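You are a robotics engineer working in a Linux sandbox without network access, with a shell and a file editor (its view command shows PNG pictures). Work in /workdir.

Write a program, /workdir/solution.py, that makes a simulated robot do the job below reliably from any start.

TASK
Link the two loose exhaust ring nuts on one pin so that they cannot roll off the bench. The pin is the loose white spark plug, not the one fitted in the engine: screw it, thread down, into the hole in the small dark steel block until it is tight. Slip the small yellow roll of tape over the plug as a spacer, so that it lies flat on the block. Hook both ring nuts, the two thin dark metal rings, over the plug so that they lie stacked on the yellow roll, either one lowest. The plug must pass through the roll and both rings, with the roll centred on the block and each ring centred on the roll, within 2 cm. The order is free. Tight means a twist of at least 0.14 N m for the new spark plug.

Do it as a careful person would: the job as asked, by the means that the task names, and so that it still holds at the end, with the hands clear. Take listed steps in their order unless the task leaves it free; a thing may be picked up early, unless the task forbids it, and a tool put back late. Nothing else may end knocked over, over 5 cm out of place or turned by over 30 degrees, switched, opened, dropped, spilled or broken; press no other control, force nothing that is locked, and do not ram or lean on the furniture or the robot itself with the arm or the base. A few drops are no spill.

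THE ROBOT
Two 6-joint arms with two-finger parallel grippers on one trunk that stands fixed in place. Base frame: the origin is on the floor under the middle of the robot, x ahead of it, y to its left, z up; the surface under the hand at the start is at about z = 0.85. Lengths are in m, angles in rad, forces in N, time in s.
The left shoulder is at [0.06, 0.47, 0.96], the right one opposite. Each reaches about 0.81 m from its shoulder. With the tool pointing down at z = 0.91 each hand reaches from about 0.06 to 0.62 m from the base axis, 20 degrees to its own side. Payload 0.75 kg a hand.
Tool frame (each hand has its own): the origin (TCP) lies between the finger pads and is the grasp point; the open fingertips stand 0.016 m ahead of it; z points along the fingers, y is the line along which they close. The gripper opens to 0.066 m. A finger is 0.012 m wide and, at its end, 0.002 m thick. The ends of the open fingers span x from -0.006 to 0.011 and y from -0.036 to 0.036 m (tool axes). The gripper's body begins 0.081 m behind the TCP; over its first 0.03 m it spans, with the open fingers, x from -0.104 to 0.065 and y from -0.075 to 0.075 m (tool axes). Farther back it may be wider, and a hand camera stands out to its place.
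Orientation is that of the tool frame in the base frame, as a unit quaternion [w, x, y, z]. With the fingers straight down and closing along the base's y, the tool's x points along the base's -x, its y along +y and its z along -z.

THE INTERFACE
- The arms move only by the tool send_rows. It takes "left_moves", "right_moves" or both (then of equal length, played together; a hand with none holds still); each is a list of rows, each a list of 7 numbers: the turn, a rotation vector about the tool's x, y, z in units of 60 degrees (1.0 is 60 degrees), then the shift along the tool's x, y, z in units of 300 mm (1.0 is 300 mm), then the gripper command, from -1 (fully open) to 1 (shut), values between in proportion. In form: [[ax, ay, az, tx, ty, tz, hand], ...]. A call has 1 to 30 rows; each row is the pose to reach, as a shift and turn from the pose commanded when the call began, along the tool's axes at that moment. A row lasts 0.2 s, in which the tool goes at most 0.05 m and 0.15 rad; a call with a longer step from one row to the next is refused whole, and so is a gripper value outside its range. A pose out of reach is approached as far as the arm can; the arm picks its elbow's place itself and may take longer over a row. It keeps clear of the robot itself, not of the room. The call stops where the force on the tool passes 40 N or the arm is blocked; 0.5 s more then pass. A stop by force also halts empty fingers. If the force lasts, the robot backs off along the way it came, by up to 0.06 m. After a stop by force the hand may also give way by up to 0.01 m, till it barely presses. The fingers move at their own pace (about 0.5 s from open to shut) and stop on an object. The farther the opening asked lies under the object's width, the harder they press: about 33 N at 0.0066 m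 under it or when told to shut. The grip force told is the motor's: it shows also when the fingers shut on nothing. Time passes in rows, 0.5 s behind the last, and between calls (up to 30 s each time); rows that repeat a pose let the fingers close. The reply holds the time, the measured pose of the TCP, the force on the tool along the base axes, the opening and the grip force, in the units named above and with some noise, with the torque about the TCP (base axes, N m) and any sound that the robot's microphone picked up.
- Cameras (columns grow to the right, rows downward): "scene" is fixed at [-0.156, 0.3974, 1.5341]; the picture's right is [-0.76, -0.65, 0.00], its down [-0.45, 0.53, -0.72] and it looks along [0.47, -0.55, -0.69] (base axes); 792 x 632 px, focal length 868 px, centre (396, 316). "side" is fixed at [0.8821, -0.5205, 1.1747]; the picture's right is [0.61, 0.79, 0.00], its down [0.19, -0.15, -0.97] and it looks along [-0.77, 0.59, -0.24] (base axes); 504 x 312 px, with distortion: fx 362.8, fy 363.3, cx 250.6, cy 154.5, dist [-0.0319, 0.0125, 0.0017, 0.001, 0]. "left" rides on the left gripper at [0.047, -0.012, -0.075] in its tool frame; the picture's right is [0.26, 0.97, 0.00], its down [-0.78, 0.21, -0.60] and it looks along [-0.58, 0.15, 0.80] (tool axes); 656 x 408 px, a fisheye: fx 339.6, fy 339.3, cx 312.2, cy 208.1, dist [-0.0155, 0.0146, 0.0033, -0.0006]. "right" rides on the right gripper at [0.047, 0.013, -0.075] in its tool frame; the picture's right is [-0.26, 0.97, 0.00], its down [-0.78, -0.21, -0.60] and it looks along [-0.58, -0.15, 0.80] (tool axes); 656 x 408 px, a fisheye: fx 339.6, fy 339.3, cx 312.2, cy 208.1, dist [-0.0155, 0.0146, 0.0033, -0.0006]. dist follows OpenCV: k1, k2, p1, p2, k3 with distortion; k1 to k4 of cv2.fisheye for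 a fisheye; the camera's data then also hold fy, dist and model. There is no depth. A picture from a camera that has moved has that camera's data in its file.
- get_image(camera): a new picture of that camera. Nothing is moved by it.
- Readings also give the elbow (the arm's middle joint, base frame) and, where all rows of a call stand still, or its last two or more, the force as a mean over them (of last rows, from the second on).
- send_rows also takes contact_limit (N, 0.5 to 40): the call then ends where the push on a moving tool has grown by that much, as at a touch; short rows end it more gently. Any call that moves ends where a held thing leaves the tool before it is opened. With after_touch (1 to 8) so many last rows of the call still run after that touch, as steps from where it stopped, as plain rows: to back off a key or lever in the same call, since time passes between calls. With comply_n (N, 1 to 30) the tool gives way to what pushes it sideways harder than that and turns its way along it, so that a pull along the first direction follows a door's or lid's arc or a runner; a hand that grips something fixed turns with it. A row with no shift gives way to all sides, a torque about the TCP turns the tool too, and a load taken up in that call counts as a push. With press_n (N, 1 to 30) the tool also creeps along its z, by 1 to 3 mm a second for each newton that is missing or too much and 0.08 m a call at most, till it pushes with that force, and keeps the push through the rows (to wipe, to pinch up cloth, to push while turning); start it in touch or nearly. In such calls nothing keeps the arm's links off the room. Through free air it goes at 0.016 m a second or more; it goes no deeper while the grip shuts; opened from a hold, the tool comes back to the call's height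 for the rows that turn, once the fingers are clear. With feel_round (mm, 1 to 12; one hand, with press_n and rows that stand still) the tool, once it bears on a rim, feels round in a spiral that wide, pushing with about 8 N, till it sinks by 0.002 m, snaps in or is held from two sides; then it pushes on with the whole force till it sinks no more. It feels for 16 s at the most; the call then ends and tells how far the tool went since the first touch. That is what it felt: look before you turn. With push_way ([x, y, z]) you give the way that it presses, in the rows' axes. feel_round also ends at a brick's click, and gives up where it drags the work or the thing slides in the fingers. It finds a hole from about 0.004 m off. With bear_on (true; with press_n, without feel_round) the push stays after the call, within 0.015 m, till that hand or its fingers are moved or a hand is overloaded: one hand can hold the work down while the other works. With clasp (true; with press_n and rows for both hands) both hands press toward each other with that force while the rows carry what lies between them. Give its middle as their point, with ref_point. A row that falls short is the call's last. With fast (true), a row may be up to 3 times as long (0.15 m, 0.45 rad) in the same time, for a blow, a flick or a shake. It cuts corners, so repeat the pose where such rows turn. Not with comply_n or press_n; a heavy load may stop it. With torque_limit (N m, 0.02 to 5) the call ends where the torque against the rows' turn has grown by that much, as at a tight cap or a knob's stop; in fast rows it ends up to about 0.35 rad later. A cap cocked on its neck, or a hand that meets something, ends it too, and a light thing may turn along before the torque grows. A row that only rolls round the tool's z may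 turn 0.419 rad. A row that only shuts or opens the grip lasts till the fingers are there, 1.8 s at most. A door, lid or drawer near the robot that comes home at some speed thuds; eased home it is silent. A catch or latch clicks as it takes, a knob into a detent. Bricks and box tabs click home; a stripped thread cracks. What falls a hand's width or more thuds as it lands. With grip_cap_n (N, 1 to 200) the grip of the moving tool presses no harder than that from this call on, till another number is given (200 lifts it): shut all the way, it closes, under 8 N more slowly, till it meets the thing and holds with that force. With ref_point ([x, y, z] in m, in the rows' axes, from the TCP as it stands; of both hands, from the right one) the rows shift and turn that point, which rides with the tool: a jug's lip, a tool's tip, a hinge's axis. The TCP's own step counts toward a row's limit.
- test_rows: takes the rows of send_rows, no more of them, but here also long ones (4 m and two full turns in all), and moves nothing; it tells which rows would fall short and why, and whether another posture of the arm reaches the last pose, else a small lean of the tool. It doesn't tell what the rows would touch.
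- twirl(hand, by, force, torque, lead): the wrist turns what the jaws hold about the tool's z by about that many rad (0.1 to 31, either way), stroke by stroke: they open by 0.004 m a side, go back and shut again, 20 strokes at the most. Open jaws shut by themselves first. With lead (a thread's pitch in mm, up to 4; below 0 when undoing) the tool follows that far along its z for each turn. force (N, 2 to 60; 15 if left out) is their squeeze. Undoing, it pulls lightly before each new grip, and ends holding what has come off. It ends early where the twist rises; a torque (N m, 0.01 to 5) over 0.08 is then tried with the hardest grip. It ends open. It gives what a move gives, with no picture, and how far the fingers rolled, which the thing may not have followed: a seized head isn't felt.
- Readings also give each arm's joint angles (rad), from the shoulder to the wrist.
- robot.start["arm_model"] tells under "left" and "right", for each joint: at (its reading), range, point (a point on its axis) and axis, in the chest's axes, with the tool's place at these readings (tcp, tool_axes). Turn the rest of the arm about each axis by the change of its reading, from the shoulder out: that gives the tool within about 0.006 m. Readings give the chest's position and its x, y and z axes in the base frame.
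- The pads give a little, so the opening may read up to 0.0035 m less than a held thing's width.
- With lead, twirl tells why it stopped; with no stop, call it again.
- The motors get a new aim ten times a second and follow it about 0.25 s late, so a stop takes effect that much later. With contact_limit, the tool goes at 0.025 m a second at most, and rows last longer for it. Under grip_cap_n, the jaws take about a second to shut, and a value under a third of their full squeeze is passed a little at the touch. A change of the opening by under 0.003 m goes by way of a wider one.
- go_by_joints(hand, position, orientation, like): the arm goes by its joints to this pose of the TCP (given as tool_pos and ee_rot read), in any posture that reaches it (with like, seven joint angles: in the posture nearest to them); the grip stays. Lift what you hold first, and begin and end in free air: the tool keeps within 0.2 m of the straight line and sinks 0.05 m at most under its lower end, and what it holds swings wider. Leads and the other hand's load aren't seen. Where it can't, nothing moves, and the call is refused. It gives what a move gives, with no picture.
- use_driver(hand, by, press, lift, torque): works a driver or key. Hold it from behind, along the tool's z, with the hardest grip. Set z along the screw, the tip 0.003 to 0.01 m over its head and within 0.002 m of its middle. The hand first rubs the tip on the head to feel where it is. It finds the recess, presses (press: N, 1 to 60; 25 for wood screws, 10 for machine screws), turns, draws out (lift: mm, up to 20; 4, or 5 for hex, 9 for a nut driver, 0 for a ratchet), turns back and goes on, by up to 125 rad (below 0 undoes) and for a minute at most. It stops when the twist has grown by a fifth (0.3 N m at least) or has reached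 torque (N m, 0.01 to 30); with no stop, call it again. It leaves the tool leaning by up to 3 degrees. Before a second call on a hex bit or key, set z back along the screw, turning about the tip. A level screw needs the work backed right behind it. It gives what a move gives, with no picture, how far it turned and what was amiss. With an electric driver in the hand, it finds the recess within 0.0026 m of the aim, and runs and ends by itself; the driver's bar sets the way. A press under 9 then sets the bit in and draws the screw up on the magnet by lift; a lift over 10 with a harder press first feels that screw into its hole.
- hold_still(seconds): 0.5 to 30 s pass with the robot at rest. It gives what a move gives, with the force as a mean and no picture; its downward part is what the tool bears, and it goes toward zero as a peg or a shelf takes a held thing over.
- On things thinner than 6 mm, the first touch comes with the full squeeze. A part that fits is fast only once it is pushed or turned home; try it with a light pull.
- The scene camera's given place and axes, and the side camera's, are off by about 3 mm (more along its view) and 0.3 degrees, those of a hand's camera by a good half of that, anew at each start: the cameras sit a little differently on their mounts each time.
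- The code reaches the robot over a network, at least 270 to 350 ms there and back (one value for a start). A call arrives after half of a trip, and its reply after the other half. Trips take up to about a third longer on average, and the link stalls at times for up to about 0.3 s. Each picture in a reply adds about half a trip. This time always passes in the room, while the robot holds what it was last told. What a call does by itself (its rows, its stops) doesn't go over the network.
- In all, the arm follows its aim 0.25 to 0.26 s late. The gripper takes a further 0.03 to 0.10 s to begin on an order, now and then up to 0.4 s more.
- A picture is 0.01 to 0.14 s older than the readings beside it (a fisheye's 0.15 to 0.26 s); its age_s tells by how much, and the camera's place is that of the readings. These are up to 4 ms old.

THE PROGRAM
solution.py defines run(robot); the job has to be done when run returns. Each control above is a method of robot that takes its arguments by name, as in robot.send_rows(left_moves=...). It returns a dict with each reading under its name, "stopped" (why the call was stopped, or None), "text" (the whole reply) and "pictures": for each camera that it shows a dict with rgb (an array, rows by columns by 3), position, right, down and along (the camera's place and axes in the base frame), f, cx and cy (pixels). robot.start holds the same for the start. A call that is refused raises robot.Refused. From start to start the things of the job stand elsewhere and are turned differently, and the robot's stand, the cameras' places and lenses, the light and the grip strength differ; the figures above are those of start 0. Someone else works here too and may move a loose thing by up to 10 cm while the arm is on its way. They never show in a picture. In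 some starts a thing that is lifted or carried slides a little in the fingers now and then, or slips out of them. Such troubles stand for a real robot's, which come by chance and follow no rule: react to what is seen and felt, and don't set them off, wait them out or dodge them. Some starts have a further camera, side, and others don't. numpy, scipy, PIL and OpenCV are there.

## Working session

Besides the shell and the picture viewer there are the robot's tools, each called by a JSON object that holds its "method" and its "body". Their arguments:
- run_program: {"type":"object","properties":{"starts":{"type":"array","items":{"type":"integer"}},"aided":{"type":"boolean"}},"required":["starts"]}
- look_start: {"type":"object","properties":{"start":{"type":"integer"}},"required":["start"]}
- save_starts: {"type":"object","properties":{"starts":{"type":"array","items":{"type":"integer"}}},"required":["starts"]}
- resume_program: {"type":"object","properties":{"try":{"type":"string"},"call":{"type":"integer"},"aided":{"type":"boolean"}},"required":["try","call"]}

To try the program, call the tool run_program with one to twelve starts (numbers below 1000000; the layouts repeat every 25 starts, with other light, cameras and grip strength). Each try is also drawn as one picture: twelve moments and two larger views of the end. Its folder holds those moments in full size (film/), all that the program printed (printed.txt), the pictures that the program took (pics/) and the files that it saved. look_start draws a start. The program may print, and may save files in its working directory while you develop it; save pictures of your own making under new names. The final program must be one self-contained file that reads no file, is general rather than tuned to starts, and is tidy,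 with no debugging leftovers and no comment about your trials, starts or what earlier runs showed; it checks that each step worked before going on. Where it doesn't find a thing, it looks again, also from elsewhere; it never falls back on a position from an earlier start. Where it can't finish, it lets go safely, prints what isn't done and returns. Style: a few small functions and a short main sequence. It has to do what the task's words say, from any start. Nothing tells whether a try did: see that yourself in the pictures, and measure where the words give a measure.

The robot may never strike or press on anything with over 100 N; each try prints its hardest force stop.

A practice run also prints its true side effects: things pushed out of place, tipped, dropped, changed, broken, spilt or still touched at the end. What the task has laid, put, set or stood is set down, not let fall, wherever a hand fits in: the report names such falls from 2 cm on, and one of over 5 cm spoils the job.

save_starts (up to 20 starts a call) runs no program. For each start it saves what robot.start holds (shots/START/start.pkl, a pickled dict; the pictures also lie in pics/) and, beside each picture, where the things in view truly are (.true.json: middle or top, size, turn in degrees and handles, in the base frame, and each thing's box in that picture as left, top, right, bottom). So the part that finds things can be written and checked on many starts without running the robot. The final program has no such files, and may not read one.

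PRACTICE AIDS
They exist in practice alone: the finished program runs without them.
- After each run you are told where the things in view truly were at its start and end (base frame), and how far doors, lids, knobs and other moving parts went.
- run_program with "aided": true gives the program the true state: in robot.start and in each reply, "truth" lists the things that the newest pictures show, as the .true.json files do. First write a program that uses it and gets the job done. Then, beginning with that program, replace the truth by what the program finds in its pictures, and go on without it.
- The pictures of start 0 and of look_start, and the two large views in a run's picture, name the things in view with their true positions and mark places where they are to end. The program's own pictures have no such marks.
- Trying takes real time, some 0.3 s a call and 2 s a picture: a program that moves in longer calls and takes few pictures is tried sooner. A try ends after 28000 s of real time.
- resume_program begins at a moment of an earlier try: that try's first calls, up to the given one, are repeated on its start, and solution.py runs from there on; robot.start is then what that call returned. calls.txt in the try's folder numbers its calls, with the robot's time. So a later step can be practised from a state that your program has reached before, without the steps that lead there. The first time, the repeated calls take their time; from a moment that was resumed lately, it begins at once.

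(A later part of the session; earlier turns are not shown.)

{"method": "run_program", "body": {"starts": [6,12,9,14,20,0], "aided": true}}

```text
start 6: the program ran to its end; ended at 873 s after 417 calls; force stops 1, the hardest at 45 N; side effects: none; picture: runs/019_start6/film.png
truly, at the start (base frame, m): spark plug stand middle [0.365, -0.052, 0.861], turned 141.0 degrees; insulating tape middle [0.603, -0.099, 0.86], turned -164.0 degrees; exhaust ring nut middle [0.333, 0.059, 0.854], turned 168.0 degrees; exhaust ring nut middle [0.331, 0.123, 0.855], turned 104.0 degrees; new spark plug middle [0.39, -0.15, 0.887], turned -90.0 degrees; drive sprocket middle [0.389, 0.257, 0.929], turned to 0.0 degrees (shut 0.0, open 360.0); black air filter middle [0.446, 0.287, 1.068], turned -91.0 degrees; air box cover middle [0.447, 0.288, 1.079], turned -91.0 degrees; oil filler cap middle [0.506, 0.228, 1.029], turned -90.0 degrees; gear lever middle [0.366, 0.275, 0.865], turned to -0.0 degrees (shut 0.0, open 24.0); yellow-edged page middle [0.457, 0.189, 0.85], its own corners [[0.34, 0.341, 0.85], [0.324, 0.051, 0.85], [0.573, 0.037, 0.85], [0.59, 0.327, 0.85]], 100% lying open; moped engine middle [0.475, 0.32, 0.953], turned -90.0 degrees; sale page middle [0.474, -0.265, 0.85], its own corners [[0.326, -0.118, 0.85], [0.321, -0.407, 0.854], [0.621, -0.413, 0.85], [0.626, -0.123, 0.85]], 100% lying open; flywheel middle [0.391, 0.369, 0.924], turned to 0.4 degrees (shut 0.0, open 360.0); advert page middle [0.437, 0.29, 0.85], its own corners [[0.296, 0.408, 0.85], [0.289, 0.183, 0.853], [0.578, 0.172, 0.85], [0.586, 0.397, 0.85]], 100% lying open; black saddle middle [0.661, 0.055, 0.986], turned -91.0 degrees
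truly, at the end (base frame, m): spark plug stand middle [0.363, -0.061, 0.861], turned 119.0 degrees; insulating tape middle [0.364, -0.059, 0.881], turned -83.0 degrees; exhaust ring nut middle [0.364, -0.058, 0.895], turned -171.0 degrees; exhaust ring nut middle [0.362, -0.061, 0.904], turned -111.0 degrees; air box cover middle [0.447, 0.288, 1.079], turned -91.0 degrees; black air filter middle [0.445, 0.287, 1.068], turned -91.0 degrees; flywheel middle [0.391, 0.369, 0.924], turned to 0.4 degrees (shut 0.0, open 360.0); drive sprocket middle [0.389, 0.257, 0.929], turned to 0.0 degrees (shut 0.0, open 360.0); gear lever middle [0.366, 0.275, 0.865], turned to -0.0 degrees (shut 0.0, open 24.0); moped engine middle [0.475, 0.32, 0.953], turned -90.0 degrees; oil filler cap middle [0.506, 0.228, 1.029], turned -90.0 degrees; sale page middle [0.474, -0.266, 0.85], its own corners [[0.326, -0.119, 0.85], [0.322, -0.409, 0.854], [0.622, -0.413, 0.85], [0.626, -0.123, 0.85]], 100% lying open; advert page middle [0.437, 0.29, 0.85], its own corners [[0.296, 0.408, 0.85], [0.289, 0.183, 0.853], [0.578, 0.172, 0.85], [0.586, 0.397, 0.85]], 100% lying open; rusty footrest bar middle [0.432, 0.527, 0.859], turned -90.0 degrees; new spark plug middle [0.363, -0.061, 0.894], turned -46.0 degrees
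truly, parts that move: drive sprocket turns from 0 (shut) to 360 (open) degrees: 0 at the start, 0 to 0 on the way, 0 at the end; gear lever turns from 0 (shut) to 24 (open) degrees: -0 at the start, -0 to -0 on the way, -0 at the end; flywheel turns from 0 (shut) to 360 (open) degrees: 0.4 at the start, 0.4 to 0.4 on the way, 0.4 at the end; yellow latch turns from 0 (shut) to 80 (open) degrees: -0 at the start, -0 to -0 on the way, -0 at the end; left red clip turns from 0 (shut) to 80 (open) degrees: -0 at the start, -0 to -0 on the way, -0 at the end; right red clip turns from 0 (shut) to 80 (open) degrees: -0 at the start, -0 to -0 on the way, -0 at the end; brake arm turns from 0 (shut) to 25 (open) degrees: -0 at the start, -0 to -0 on the way, -0 at the end; tool box lid turns from 0 (shut) to 100 (open) degrees: -0 at the start, -0 to -0 on the way, -0 at the end
Setback: stopped in row 3 (right hand): the force on the tool passed its limit at 45 N (the readings are from after the stop); the commanded pose is now the measured one
Setback: no hand can safely turn the plug
Setback: the fingers have missed the ring
Done.

start 12: the program ran to its end; ended at 958 s after 426 calls; force stops 0; side effects: plug new tipped; picture: runs/019_start12/film.png
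truly, at the start (base frame, m): spark plug stand middle [0.333, -0.052, 0.861], turned -10.0 degrees; insulating tape middle [0.458, -0.275, 0.86], turned -5.0 degrees; exhaust ring nut middle [0.305, 0.061, 0.855], turned 0.0 degrees; exhaust ring nut middle [0.316, 0.14, 0.855], turned 142.0 degrees; sale page middle [0.424, -0.265, 0.85], its own corners [[0.276, -0.118, 0.85], [0.272, -0.407, 0.854], [0.571, -0.413, 0.85], [0.576, -0.123, 0.85]], 100% lying open; oil filler cap middle [0.456, 0.228, 1.029], turned -90.0 degrees; drive sprocket middle [0.339, 0.257, 0.929], turned to 0.0 degrees (shut 0.0, open 360.0); black air filter middle [0.396, 0.287, 1.068], turned -91.0 degrees; air box cover middle [0.397, 0.288, 1.079], turned -91.0 degrees; new spark plug middle [0.34, -0.15, 0.887], turned -90.0 degrees; yellow-edged page middle [0.407, 0.189, 0.85], its own corners [[0.29, 0.341, 0.85], [0.274, 0.051, 0.85], [0.523, 0.037, 0.85], [0.54, 0.327, 0.85]], 100% lying open; gear lever middle [0.316, 0.275, 0.865], turned to -0.0 degrees (shut 0.0, open 24.0); right red clip middle [0.671, -0.249, 0.954], turned to -0.0 degrees (shut 0.0, open 80.0); left red clip middle [0.671, -0.199, 0.954], turned to -0.0 degrees (shut 0.0, open 80.0); moped engine middle [0.425, 0.32, 0.953], turned -90.0 degrees; advert page middle [0.387, 0.29, 0.85], its own corners [[0.246, 0.408, 0.85], [0.239, 0.183, 0.853], [0.528, 0.172, 0.85], [0.536, 0.397, 0.85]], 100% lying open
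truly, at the end (base frame, m): spark plug stand middle [0.333, -0.052, 0.861], turned -10.0 degrees; insulating tape middle [0.458, -0.275, 0.86], turned -5.0 degrees; exhaust ring nut middle [0.305, 0.061, 0.855], turned 0.0 degrees; exhaust ring nut middle [0.316, 0.14, 0.855], turned 142.0 degrees; air box cover middle [0.397, 0.288, 1.079], turned -91.0 degrees; black air filter middle [0.396, 0.287, 1.068], turned -91.0 degrees; flywheel middle [0.341, 0.369, 0.924], turned to 0.4 degrees (shut 0.0, open 360.0); drive sprocket middle [0.339, 0.257, 0.929], turned to 0.0 degrees (shut 0.0, open 360.0); gear lever middle [0.316, 0.275, 0.865], turned to -0.0 degrees (shut 0.0, open 24.0); oil filler cap middle [0.456, 0.228, 1.029], turned -90.0 degrees; moped engine middle [0.425, 0.32, 0.953], turned -90.0 degrees; sale page middle [0.424, -0.265, 0.85], its own corners [[0.277, -0.116, 0.85], [0.271, -0.406, 0.854], [0.57, -0.413, 0.85], [0.577, -0.124, 0.85]], 100% lying open; advert page middle [0.387, 0.29, 0.85], its own corners [[0.246, 0.408, 0.85], [0.239, 0.183, 0.853], [0.528, 0.173, 0.85], [0.536, 0.397, 0.85]], 100% lying open; rusty footrest bar middle [0.382, 0.527, 0.859], turned -90.0 degrees; new spark plug middle [0.382, -0.126, 0.86], turned -40.0 degrees; brake arm middle [0.562, 0.343, 1.033], turned to -0.0 degrees (shut 0.0, open 25.0)
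truly, parts that move: drive sprocket turns from 0 (shut) to 360 (open) degrees: 0 at the start, 0 to 0 on the way, 0 at the end; gear lever turns from 0 (shut) to 24 (open) degrees: -0 at the start, -0 to -0 on the way, -0 at the end; right red clip turns from 0 (shut) to 80 (open) degrees: -0 at the start, -0 to -0 on the way, -0 at the end; left red clip turns from 0 (shut) to 80 (open) degrees: -0 at the start, -0 to -0 on the way, -0 at the end; flywheel turns from 0 (shut) to 360 (open) degrees: 0.4 at the start, 0.4 to 0.4 on the way, 0.4 at the end; yellow latch turns from 0 (shut) to 80 (open) degrees: -0 at the start, -0 to -0 on the way, -0 at the end; brake arm turns from 0 (shut) to 25 (open) degrees: -0 at the start, -0 to -0 on the way, -0 at the end
Setback: the hand is held up
Setback: no hand can safely take the fallen plug
Setback: no hand can safely take the fallen plug
Setback: no hand can safely take the fallen plug
Setback: no hand can safely take the fallen plug
Setback: no hand can safely take the fallen plug
Setback: no hand can safely take the fallen plug
Setback: no hand can safely take the fallen plug
Setback: no hand can safely take the fallen plug
Setback: no hand can safely take the fallen plug
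Not done: the plug is not tight in the block; the tape is not on the block; the rings are not both on the tape

start 9: the program ran to its end; ended at 982 s after 426 calls; force stops 2, the hardest at 45 N; side effects: plug new tipped; picture: runs/019_start9/film.png
truly, at the start (base frame, m): spark plug stand middle [0.346, -0.005, 0.861], turned 79.0 degrees; insulating tape middle [0.485, -0.025, 0.859], turned 52.0 degrees; exhaust ring nut middle [0.286, 0.105, 0.854], turned -19.0 degrees; exhaust ring nut middle [0.317, 0.19, 0.855], turned 142.0 degrees; new spark plug middle [0.34, -0.1, 0.887], turned -90.0 degrees; air box cover middle [0.397, 0.338, 1.079], turned -91.0 degrees; black air filter middle [0.396, 0.337, 1.068], turned -91.0 degrees; oil filler cap middle [0.456, 0.278, 1.029], turned -90.0 degrees; drive sprocket middle [0.339, 0.307, 0.929], turned to 0.0 degrees (shut 0.0, open 360.0); sale page middle [0.424, -0.215, 0.85], its own corners [[0.276, -0.068, 0.85], [0.272, -0.357, 0.854], [0.571, -0.363, 0.85], [0.576, -0.073, 0.85]], 100% lying open; yellow-edged page middle [0.407, 0.239, 0.85], its own corners [[0.29, 0.391, 0.85], [0.274, 0.101, 0.85], [0.523, 0.087, 0.85], [0.54, 0.377, 0.85]], 100% lying open; gear lever middle [0.316, 0.325, 0.865], turned to -0.0 degrees (shut 0.0, open 24.0); moped engine middle [0.425, 0.37, 0.953], turned -90.0 degrees; flywheel middle [0.341, 0.419, 0.924], turned to 0.4 degrees (shut 0.0, open 360.0); advert page middle [0.387, 0.34, 0.85], its own corners [[0.246, 0.458, 0.85], [0.239, 0.233, 0.853], [0.528, 0.222, 0.85], [0.536, 0.447, 0.85]], 100% lying open; black saddle middle [0.612, 0.105, 0.986], turned -91.0 degrees
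truly, at the end (base frame, m): spark plug stand middle [0.346, -0.005, 0.861], turned 79.0 degrees; insulating tape middle [0.485, -0.025, 0.859], turned 52.0 degrees; exhaust ring nut middle [0.286, 0.105, 0.854], turned -19.0 degrees; exhaust ring nut middle [0.317, 0.19, 0.855], turned 142.0 degrees; air box cover middle [0.399, 0.338, 1.079], turned -92.0 degrees; black air filter middle [0.397, 0.338, 1.068], turned -92.0 degrees; drive sprocket middle [0.341, 0.308, 0.929], turned to -0.0 degrees (shut 0.0, open 360.0); flywheel middle [0.344, 0.42, 0.924], turned to -0.0 degrees (shut 0.0, open 360.0); oil filler cap middle [0.458, 0.277, 1.029], turned -90.0 degrees; gear lever middle [0.318, 0.327, 0.865], turned to -0.0 degrees (shut 0.0, open 24.0); moped engine middle [0.427, 0.37, 0.953], turned -90.0 degrees; advert page middle [0.387, 0.34, 0.85], its own corners [[0.246, 0.458, 0.85], [0.239, 0.233, 0.853], [0.528, 0.223, 0.85], [0.536, 0.447, 0.85]], 100% lying open; sale page middle [0.425, -0.22, 0.85], its own corners [[0.274, -0.077, 0.85], [0.276, -0.366, 0.854], [0.576, -0.364, 0.85], [0.574, -0.074, 0.85]], 100% lying open; yellow-edged page middle [0.407, 0.239, 0.85], its own corners [[0.29, 0.391, 0.85], [0.274, 0.101, 0.85], [0.523, 0.087, 0.85], [0.54, 0.377, 0.85]], 100% lying open; brake arm middle [0.562, 0.393, 1.033], turned to -0.0 degrees (shut 0.0, open 25.0); rusty footrest bar middle [0.382, 0.577, 0.859], turned -90.0 degrees
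truly, parts that move: drive sprocket turns from 0 (shut) to 360 (open) degrees: 0 at the start, 0 to 0 on the way, -0 at the end; gear lever turns from 0 (shut) to 24 (open) degrees: -0 at the start, -0 to -0 on the way, -0 at the end; flywheel turns from 0 (shut) to 360 (open) degrees: 0.4 at the start, -0.1 to 0.4 on the way, -0 at the end; yellow latch turns from 0 (shut) to 80 (open) degrees: -0 at the start, -0 to -0 on the way, -0 at the end; left red clip turns from 0 (shut) to 80 (open) degrees: -0 at the start, -0 to -0 on the way, -0 at the end; right red clip turns from 0 (shut) to 80 (open) degrees: -0 at the start, -0 to -0 on the way, -0 at the end; brake arm turns from 0 (shut) to 25 (open) degrees: -0 at the start, -0 to -0 on the way, -0 at the end
Setback: the block is not where it was
Setback: no hand can safely take the fallen plug
Setback: no hand can safely take the fallen plug
Setback: no hand can safely take the plug
Setback: no hand can safely take the fallen plug
Setback: no hand can safely take the fallen plug
Setback: no hand can safely take the plug
Setback: no hand can safely take the plug
Setback: stopped in row 21 (left hand): the force on the tool passed its limit at 45 N (the readings are from after the stop); the commanded pose is now the measured one
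Setback: stopped in row 11 (left hand): the force on the tool passed its limit at 40 N (the readings are from after the stop); the commanded pose is now the measured one
Not done: the plug is not tight in the block; the tape is not on the block; the rings are not both on the tape

start 14: the program ran to its end; ended at 1060 s after 464 calls; force stops 3, the hardest at 57 N; side effects: plug new tipped; picture: runs/019_start14/film.png
truly, at the start (base frame, m): spark plug stand middle [0.355, 0.068, 0.861], turned -55.0 degrees; insulating tape middle [0.345, -0.13, 0.86], turned 148.0 degrees; exhaust ring nut middle [0.328, 0.197, 0.855], turned 167.0 degrees; exhaust ring nut middle [0.316, 0.24, 0.855], turned 142.0 degrees; new spark plug middle [0.34, -0.05, 0.887], turned -90.0 degrees; air box cover middle [0.397, 0.388, 1.079], turned -91.0 degrees; black air filter middle [0.396, 0.387, 1.068], turned -91.0 degrees; oil filler cap middle [0.456, 0.328, 1.029], turned -90.0 degrees; drive sprocket middle [0.339, 0.357, 0.929], turned to 0.0 degrees (shut 0.0, open 360.0); sale page middle [0.424, -0.165, 0.85], its own corners [[0.276, -0.018, 0.85], [0.272, -0.307, 0.854], [0.571, -0.313, 0.85], [0.576, -0.023, 0.85]], 100% lying open; gear lever middle [0.316, 0.375, 0.865], turned to -0.0 degrees (shut 0.0, open 24.0); moped engine middle [0.425, 0.42, 0.953], turned -90.0 degrees; yellow-edged page middle [0.407, 0.289, 0.85], its own corners [[0.29, 0.441, 0.85], [0.274, 0.151, 0.85], [0.523, 0.137, 0.85], [0.54, 0.427, 0.85]], 100% lying open; flywheel middle [0.341, 0.469, 0.924], turned to 0.4 degrees (shut 0.0, open 360.0); advert page middle [0.387, 0.39, 0.85], its own corners [[0.246, 0.508, 0.85], [0.239, 0.283, 0.853], [0.528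, 0.273, 0.85], [0.536, 0.497, 0.85]], 100% lying open; black saddle middle [0.607, 0.154, 0.986], turned -90.0 degrees
truly, at the end (base frame, m): spark plug stand middle [0.355, 0.068, 0.861], turned -55.0 degrees; insulating tape middle [0.328, -0.147, 0.86], turned 108.0 degrees; exhaust ring nut middle [0.328, 0.197, 0.855], turned 167.0 degrees; exhaust ring nut middle [0.316, 0.24, 0.855], turned 142.0 degrees; air box cover middle [0.397, 0.389, 1.079], turned -92.0 degrees; black air filter middle [0.396, 0.388, 1.068], turned -91.0 degrees; drive sprocket middle [0.34, 0.358, 0.929], turned to -0.5 degrees (shut 0.0, open 360.0); flywheel middle [0.342, 0.47, 0.924], turned to -6.9 degrees (shut 0.0, open 360.0); oil filler cap middle [0.457, 0.328, 1.029], turned -90.0 degrees; gear lever middle [0.316, 0.376, 0.865], turned to -0.0 degrees (shut 0.0, open 24.0); moped engine middle [0.426, 0.42, 0.953], turned -90.0 degrees; advert page middle [0.387, 0.39, 0.85], its own corners [[0.246, 0.508, 0.85], [0.239, 0.283, 0.853], [0.528, 0.273, 0.85], [0.536, 0.497, 0.85]], 100% lying open; yellow-edged page middle [0.407, 0.289, 0.85], its own corners [[0.29, 0.441, 0.85], [0.274, 0.152, 0.85], [0.523, 0.137, 0.85], [0.54, 0.427, 0.85]], 100% lying open; sale page middle [0.424, -0.166, 0.85], its own corners [[0.277, -0.018, 0.85], [0.271, -0.307, 0.854], [0.571, -0.314, 0.85], [0.577, -0.024, 0.85]], 100% lying open
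truly, parts that move: drive sprocket turns from 0 (shut) to 360 (open) degrees: 0 at the start, -0.5 to 0 on the way, -0.5 at the end; gear lever turns from 0 (shut) to 24 (open) degrees: -0 at the start, -0 to -0 on the way, -0 at the end; flywheel turns from 0 (shut) to 360 (open) degrees: 0.4 at the start, -6.9 to 0.4 on the way, -6.9 at the end; brake arm turns from 0 (shut) to 25 (open) degrees: -0 at the start, -0 to -0 on the way, -0 at the end; yellow latch turns from 0 (shut) to 80 (open) degrees: -0 at the start, -0 to -0 on the way, -0 at the end; left red clip turns from 0 (shut) to 80 (open) degrees: -0 at the start, -0 to -0 on the way, -0 at the end; right red clip turns from 0 (shut) to 80 (open) degrees: -0 at the start, -0 to -0 on the way, -0 at the end; tool box lid turns from 0 (shut) to 100 (open) degrees: -0 at the start, -0 to -0 on the way, -0 at the end
Setback: the block is not where it was
Setback: the block is not where it was
Setback: no hand can safely take the fallen plug
Setback: stopped in row 24 (left hand): the force on the tool passed its limit at 40 N (the readings are from after the stop); the commanded pose is now the measured one
Setback: stopped in row 17 (left hand): the force on the tool passed its limit at 57 N (the readings are from after the stop); the commanded pose is now the measured one
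Setback: no hand can safely take the fallen plug
Setback: stopped in row 23 (left hand): the force on the tool passed its limit at 40 N (the readings are from after the stop); the commanded pose is now the measured one
Setback: no hand can safely take the fallen plug
Setback: no hand can safely take the fallen plug
Setback: no hand can safely take the fallen plug
Not done: the plug is not tight in the block; the tape is not on the block; the rings are not both on the tape

start 20: the program ran to its end; ended at 731 s after 301 calls; force stops 0; side effects: none; picture: runs/019_start20/film.png
truly, at the start (base frame, m): spark plug stand middle [0.454, -0.002, 0.861], turned -120.0 degrees; insulating tape middle [0.506, -0.221, 0.86], turned -53.0 degrees; exhaust ring nut middle [0.378, 0.147, 0.855], turned 167.0 degrees; exhaust ring nut middle [0.366, 0.19, 0.855], turned 142.0 degrees; new spark plug middle [0.39, -0.1, 0.887], turned -90.0 degrees; drive sprocket middle [0.389, 0.307, 0.929], turned to 0.0 degrees (shut 0.0, open 360.0); black air filter middle [0.446, 0.337, 1.068], turned -91.0 degrees; air box cover middle [0.447, 0.338, 1.079], turned -91.0 degrees; oil filler cap middle [0.506, 0.278, 1.029], turned -90.0 degrees; sale page middle [0.474, -0.215, 0.85], its own corners [[0.326, -0.068, 0.85], [0.322, -0.357, 0.854], [0.621, -0.363, 0.85], [0.626, -0.073, 0.85]], 100% lying open; gear lever middle [0.366, 0.325, 0.865], turned to -0.0 degrees (shut 0.0, open 24.0); yellow-edged page middle [0.457, 0.239, 0.85], its own corners [[0.34, 0.391, 0.85], [0.324, 0.101, 0.85], [0.573, 0.087, 0.85], [0.59, 0.377, 0.85]], 100% lying open; moped engine middle [0.475, 0.37, 0.953], turned -90.0 degrees; advert page middle [0.437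, 0.34, 0.85], its own corners [[0.296, 0.458, 0.85], [0.289, 0.233, 0.853], [0.578, 0.223, 0.85], [0.586, 0.447, 0.85]], 100% lying open; flywheel middle [0.391, 0.419, 0.924], turned to 0.4 degrees (shut 0.0, open 360.0); black saddle middle [0.657, 0.104, 0.986], turned -90.0 degrees
truly, at the end (base frame, m): spark plug stand middle [0.455, -0.012, 0.861], turned -132.0 degrees; insulating tape middle [0.455, -0.011, 0.881], turned -30.0 degrees; exhaust ring nut middle [0.454, -0.014, 0.895], turned 146.0 degrees; exhaust ring nut middle [0.456, -0.012, 0.904], turned 64.0 degrees; air box cover middle [0.447, 0.338, 1.079], turned -91.0 degrees; drive sprocket middle [0.389, 0.307, 0.929], turned to 0.0 degrees (shut 0.0, open 360.0); flywheel middle [0.391, 0.419, 0.924], turned to 0.4 degrees (shut 0.0, open 360.0); gear lever middle [0.366, 0.325, 0.865], turned to -0.0 degrees (shut 0.0, open 24.0); oil filler cap middle [0.506, 0.278, 1.029], turned -90.0 degrees; moped engine middle [0.475, 0.37, 0.953], turned -90.0 degrees; advert page middle [0.437, 0.34, 0.85], its own corners [[0.296, 0.458, 0.85], [0.289, 0.233, 0.853], [0.578, 0.222, 0.85], [0.586, 0.447, 0.85]], 100% lying open; sale page middle [0.474, -0.216, 0.85], its own corners [[0.326, -0.069, 0.85], [0.323, -0.359, 0.854], [0.622, -0.362, 0.85], [0.626, -0.072, 0.85]], 100% lying open
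truly, parts that move: drive sprocket turns from 0 (shut) to 360 (open) degrees: 0 at the start, 0 to 0 on the way, 0 at the end; gear lever turns from 0 (shut) to 24 (open) degrees: -0 at the start, -0 to -0 on the way, -0 at the end; flywheel turns from 0 (shut) to 360 (open) degrees: 0.4 at the start, 0.4 to 0.4 on the way, 0.4 at the end; yellow latch turns from 0 (shut) to 80 (open) degrees: -0 at the start, -0 to -0 on the way, -0 at the end; left red clip turns from 0 (shut) to 80 (open) degrees: -0 at the start, -0 to -0 on the way, -0 at the end; right red clip turns from 0 (shut) to 80 (open) degrees: -0 at the start, -0 to -0 on the way, -0 at the end; brake arm turns from 0 (shut) to 25 (open) degrees: -0 at the start, -0 to -0 on the way, -0 at the end; tool box lid turns from 0 (shut) to 100 (open) degrees: -0 at the start, -0 to -0 on the way, -0 at the end
Setback: the fingers have missed the plug's flats
Done.

start 0: the program ran to its end; ended at 1017 s after 472 calls; force stops 0; side effects: none; picture: runs/019_start0/film.png
truly, at the start (base frame, m): spark plug stand middle [0.428, -0.013, 0.861], turned 177.0 degrees; insulating tape middle [0.445, -0.203, 0.86], turned -161.0 degrees; exhaust ring nut middle [0.328, 0.097, 0.855], turned 167.0 degrees; exhaust ring nut middle [0.316, 0.14, 0.855], turned 142.0 degrees; oil filler cap middle [0.456, 0.228, 1.029], turned -90.0 degrees; air box cover middle [0.397, 0.288, 1.079], turned -91.0 degrees; black air filter middle [0.396, 0.287, 1.068], turned -91.0 degrees; new spark plug middle [0.34, -0.15, 0.887], turned -90.0 degrees; drive sprocket middle [0.339, 0.257, 0.929], turned to 0.0 degrees (shut 0.0, open 360.0); yellow-edged page middle [0.407, 0.189, 0.85],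 its own corners [[0.29, 0.341, 0.85], [0.274, 0.051, 0.85], [0.523, 0.037, 0.85], [0.54, 0.327, 0.85]], 100% lying open; gear lever middle [0.316, 0.275, 0.865], turned to -0.0 degrees (shut 0.0, open 24.0); moped engine middle [0.425, 0.32, 0.953], turned -90.0 degrees; sale page middle [0.424, -0.265, 0.85], its own corners [[0.276, -0.118, 0.85], [0.272, -0.407, 0.854], [0.571, -0.413, 0.85], [0.576, -0.123, 0.85]], 100% lying open; advert page middle [0.387, 0.29, 0.85], its own corners [[0.246, 0.408, 0.85], [0.239, 0.183, 0.853], [0.528, 0.173, 0.85], [0.536, 0.397, 0.85]], 100% lying open; flywheel middle [0.341, 0.369, 0.924], turned to 0.4 degrees (shut 0.0, open 360.0); black saddle middle [0.607, 0.054, 0.986], turned -90.0 degrees
truly, at the end (base frame, m): spark plug stand middle [0.413, -0.034, 0.861], turned 151.0 degrees; insulating tape middle [0.414, -0.032, 0.881], turned -164.0 degrees; exhaust ring nut middle [0.414, -0.032, 0.895], turned 136.0 degrees; exhaust ring nut middle [0.413, -0.034, 0.904], turned 146.0 degrees; air box cover middle [0.397, 0.288, 1.079], turned -91.0 degrees; black air filter middle [0.396, 0.287, 1.068], turned -91.0 degrees; flywheel middle [0.341, 0.369, 0.924], turned to 0.4 degrees (shut 0.0, open 360.0); drive sprocket middle [0.339, 0.257, 0.929], turned to 0.0 degrees (shut 0.0, open 360.0); gear lever middle [0.316, 0.275, 0.865], turned to -0.0 degrees (shut 0.0, open 24.0); moped engine middle [0.425, 0.32, 0.953], turned -90.0 degrees; oil filler cap middle [0.456, 0.228, 1.029], turned -90.0 degrees; sale page middle [0.424, -0.265, 0.85], its own corners [[0.276, -0.118, 0.85], [0.272, -0.408, 0.854], [0.572, -0.412, 0.85], [0.576, -0.122, 0.85]], 100% lying open; advert page middle [0.387, 0.29, 0.85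], its own corners [[0.247, 0.408, 0.85], [0.239, 0.183, 0.853], [0.528, 0.172, 0.85], [0.536, 0.397, 0.85]], 100% lying open; rusty footrest bar middle [0.382, 0.527, 0.859], turned -90.0 degrees; brake arm middle [0.562, 0.343, 1.033], turned to -0.0 degrees (shut 0.0, open 25.0); yellow-edged page middle [0.407, 0.19, 0.855], its own corners [[0.291, 0.342, 0.85], [0.275, 0.052, 0.85], [0.519, 0.045, 0.884], [0.541, 0.325, 0.85]], 100% lying open
truly, parts that move: drive sprocket turns from 0 (shut) to 360 (open) degrees: 0 at the start, 0 to 0 on the way, 0 at the end; gear lever turns from 0 (shut) to 24 (open) degrees: -0 at the start, -0 to -0 on the way, -0 at the end; flywheel turns from 0 (shut) to 360 (open) degrees: 0.4 at the start, 0.4 to 0.4 on the way, 0.4 at the end; brake arm turns from 0 (shut) to 25 (open) degrees: -0 at the start, -0 to -0 on the way, -0 at the end; yellow latch turns from 0 (shut) to 80 (open) degrees: -0 at the start, -0 to -0 on the way, -0 at the end; left red clip turns from 0 (shut) to 80 (open) degrees: -0 at the start, -0 to -0 on the way, -0 at the end; right red clip turns from 0 (shut) to 80 (open) degrees: -0 at the start, -0 to -0 on the way, -0 at the end; tool box lid turns from 0 (shut) to 100 (open) degrees: -0 at the start, -0 to -0 on the way, -0 at the end
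Setback: the block is not where it was
Setback: the fingers have missed the plug's flats
Done.
```

```bash
cd /workdir/runs; for s in 12 9 14; do echo "=== $s"; grep -v "stroke t" 019_start$s/out.txt | cut -c1-190 | sed 's/np.float64//g; s/array//g' | head -36; done
```

```text
=== 12
  choice take the plug cost 0.2 ['right', (49, 10), 10]
  confirm plug [-0.2 -0.8  0. ] 0.51 far [-0. -1.  0.] 0.51 
  gripped t 14.1 miss [-0.5  0.2  0.2] [-0.1  0.  -0.1] gap 0.0208
  choice bring the plug to the block cost 0.1 [(57, 10)]
  hold [([-0.8, -1.1, -0.3]), ([ 1.,  0., -0.]), (0.54)] [([-0.3, -0.9, -2.1]), ([ 1., -1., -0.]), (0.56)] 0.0208
  confirm block [0.3 0.  0. ] 0.67 far [0. 0. 0.] 0.67 
  pressed [ 0.44 -0.26 -0.43] 0 [4.0, 6.1, 13.9]
  hold [([ 0.6,  0.4, -0.3]), ([-1.,  0.,  0.]), (0.53)] [([-2.3,  0.2,  2.2]), ([-1.,  1.,  0.]), (0.53)] 0.0208
  confirm block [-1.1 -1.8  0. ] 0.34 far [ 97. 118.   0.] 0.70 MOVED
SETBACK the hand is held up
  hold [([-2.2,  0.8, -0.1]), ([ 0.,  1., -0.]), (0.5)] [([-3.5, -0.5,  1.2]), ([ 1.,  2., -0.]), (0.49)] 0.019
  pressed [1.21 1.47 0.89] 0 [-2.1, -4.2, 10.8]
calibrated 0.39275643619027417 t 120.9
  search block [ 0.3339 -0.049   0.85  ] 0.88
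  search tape [ 0.4603 -0.2713  0.85  ] 0.74
  search ring [0.3177 0.1419 0.85  ] 0.86
  search ring [0.3067 0.0635 0.85  ] 0.78
  search plug [0.3556 0.1632 0.85  ] 0.40
  search fallen plug [ 0.387  -0.1174  0.85  ] 0.67
  choice take the fallen plug cost inf ['left', (-127, 45), (65, -45)]
SETBACK no hand can safely take the fallen plug
calibrated 0.38758762498282556 t 221.0
  search block [ 0.3347 -0.0482  0.85  ] 0.87
  search tape [ 0.4612 -0.2715  0.85  ] 0.74
  search ring [0.318  0.1427 0.85  ] 0.85
  search ring [0.3069 0.0641 0.85  ] 0.77
  search plug [0.3562 0.1634 0.85  ] 0.42
  search fallen plug [ 0.3871 -0.1176  0.85  ] 0.69
  choice take the fallen plug cost inf ['left', (-127, 45), (65, -45)]
SETBACK no hand can safely take the fallen plug
calibrated 0.3520549931105028 t 321.5
  search block [ 0.3338 -0.0487  0.85  ] 0.91
  search tape [ 0.4603 -0.2717  0.85  ] 0.74
  search ring [0.3173 0.1431 0.85  ] 0.84
  search ring [0.3059 0.0643 0.85  ] 0.76
  search plug [0.4489 0.3975 0.85  ] 0.39
=== 9
  choice take the plug cost 0.2 ['right', (53, 10), 10]
  confirm plug [ 0.4 -0.7  0. ] 0.48 far [ 0. -1.  0.] 0.48 
  gripped t 17.8 miss [-0.9 -0.7 -0.3] [-0.3  0.2 -0.1] gap 0.0217
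  choice bring the plug to the block cost 0.1 [(59, 10)]
  hold [([ 0.9, -0.5, -0.3]), ([ 0.,  0., -0.]), (0.56)] [([ 1.3, -0.4, -1.3]), ([ 1., -0., -0.]), (0.57)] 0.0217
  confirm block [-0.3 -0.9  0. ] 0.65 far [-0. -1.  0.] 0.65 
  pressed [-0.05 -0.44 -0.45] 0 [0.5, 3.2, 12.1]
  hold [([ 0.1,  0.1, -0.1]), ([-0., -0.,  0.]), (0.55)] [([ 0. ,  0.1, -0.1]), ([-0., -0.,  0.]), (0.55)] 0.0217
  confirm block [-0.1  0.8  0. ] 0.52 far [-0.  1.  0.] 0.52 
SETBACK the block is not where it was
  hold [([-0.5, -0. , -0.2]), ([ 0., -1., -0.]), (0.6)] [([-0.5,  0.1, -0.5]), ([ 0., -1., -0.]), (0.6)] 0.0217
  pressed [1.3  1.55 0.18] 0 [-2.6, -3.9, 10.7]
  travel right bow 0 risk 9.8
calibrated 0.38900433601427054 t 115.5
  search block [ 0.3417 -0.0034  0.85  ] 0.86
  search tape [ 0.4812 -0.0232  0.85  ] 0.79
  search ring [0.3121 0.1905 0.85  ] 0.84
  search ring [0.2816 0.1043 0.85  ] 0.66
  search plug [0.4008 0.3868 0.85  ] 0.44
  search fallen plug [0.3343 0.3301 0.85  ] 0.53
  choice take the fallen plug cost 117.4 ['left', (-91, -35), (-104, 55)]
SETBACK no hand can safely take the fallen plug
calibrated 0.36954222708211554 t 217.1
  search block [ 0.3423 -0.0041  0.85  ] 0.84
  search tape [ 0.4819 -0.0244  0.85  ] 0.80
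  search ring [0.3129 0.19   0.85  ] 0.85
  search ring [0.2825 0.1048 0.85  ] 0.68
  search plug [0.5464 0.0233 0.85  ] 0.42
  search fallen plug [0.3473 0.3195 0.85  ] 0.57
  choice take the fallen plug cost 41.0 ['left', (-11, 45), (66, -45)]
SETBACK no hand can safely take the fallen plug
calibrated 0.33434844858576607 t 319.1
  search block [ 0.3423 -0.0034  0.85  ] 0.87
  search tape [ 0.4815 -0.0232  0.85  ] 0.81
  search ring [0.3127 0.1903 0.85  ] 0.84
  search ring [0.2823 0.1048 0.85  ] 0.63
=== 14
  choice take the plug cost 0.7 ['left', (-61, 20), 20]
  confirm plug [ 1.8 -2.3  0. ] 0.52 far [ 2. -2.  0.] 0.52 
  gripped t 15.2 miss [ 0.9 -0.3  0.1] [-0.2 -0.  -0.3] gap 0.0218
  choice bring the plug to the block cost 0.4 [(-43, 20)]
  hold [([-1.2,  0.9,  0.2]), ([ 0., -1., -0.]), (0.42)] [([-0.3, -0.7, -2.5]), ([ 2., -2., -1.]), (0.49)] 0.0218
  confirm block [-0.1  0.1  0. ] 0.47 far [ -23. -130.    0.] 0.50 
SETBACK the block is not where it was
  hold [([-0.2, -0.2, -0.5]), ([ 1.,  1., -0.]), (0.45)] [([ 0.5, -0.3, -0.4]), ([ 1.,  2., -0.]), (0.45)] 0.0218
  pressed [ 1.59 -1.09  2.7 ] 0 [4.3, -7.8, 13.8]
  travel left bow 0 risk 8.4
calibrated 0.4117614505838191 t 104.5
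  search block [0.3608 0.0753 0.85  ] 0.82
  search tape [ 0.3537 -0.1228  0.85  ] 0.66
  search ring [0.334  0.2028 0.85  ] 0.84
  search ring [0.3216 0.2458 0.85  ] 0.83
  search plug [ 0.3498 -0.0397  0.85  ] 0.58
  choice take the plug cost 0.7 ['left', (-60, 20), 20]
  confirm plug [ 0.9 -2.3  0. ] 0.55 far [ 1. -2.  0.] 0.55 
  gripped t 157.7 miss [ 0.2 -0.2 -1. ] [ 0.1 -0.  -0.1] gap 0.0218
  choice bring the plug to the block cost 0.4 [(-43, 20)]
  hold [([-0.4,  1.2,  0.3]), ([-1., -1.,  0.]), (0.36)] [([ 0.2, -1.1, -1.1]), ([ 3.,  1., -1.]), (0.49)] 0.0218
  confirm block [-0.4 -0.   0. ] 0.41 far [ -23. -130.    0.] 0.51 
SETBACK the block is not where it was
  hold [([-0.2,  0.1, -0.1]), ([-0., -0.,  0.]), (0.46)] [([0.3, 1. , 2.4]), ([0., 4., 0.]), (0.48)] 0.0218
  pressed [ 0.71 -1.15  0.42] 0 [1.5, -2.7, 11.1]
calibrated 0.41457239147449715 t 246.0
  search block [0.3604 0.0756 0.85  ] 0.81
  search tape [ 0.3361 -0.1408  0.85  ] 0.67
  search ring [0.3325 0.2033 0.85  ] 0.83
  search ring [0.32   0.2459 0.85  ] 0.82
  search plug [0.3563 0.2704 0.85  ] 0.43
  search fallen plug [0.3532 0.378  0.85  ] 0.54
  choice take the fallen plug cost 12.9 ['left', (-4, 45), (-171, -45)]
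  confirm fallen plug [ 7.6 -1.5  0. ] 0.34 far [ 34. -55.   0.] 0.52 MOVED
  choice take the fallen plug cost 129.9 ['left', (-87, -35), (-21, 55)]
SETBACK no hand can safely take the fallen plug
```

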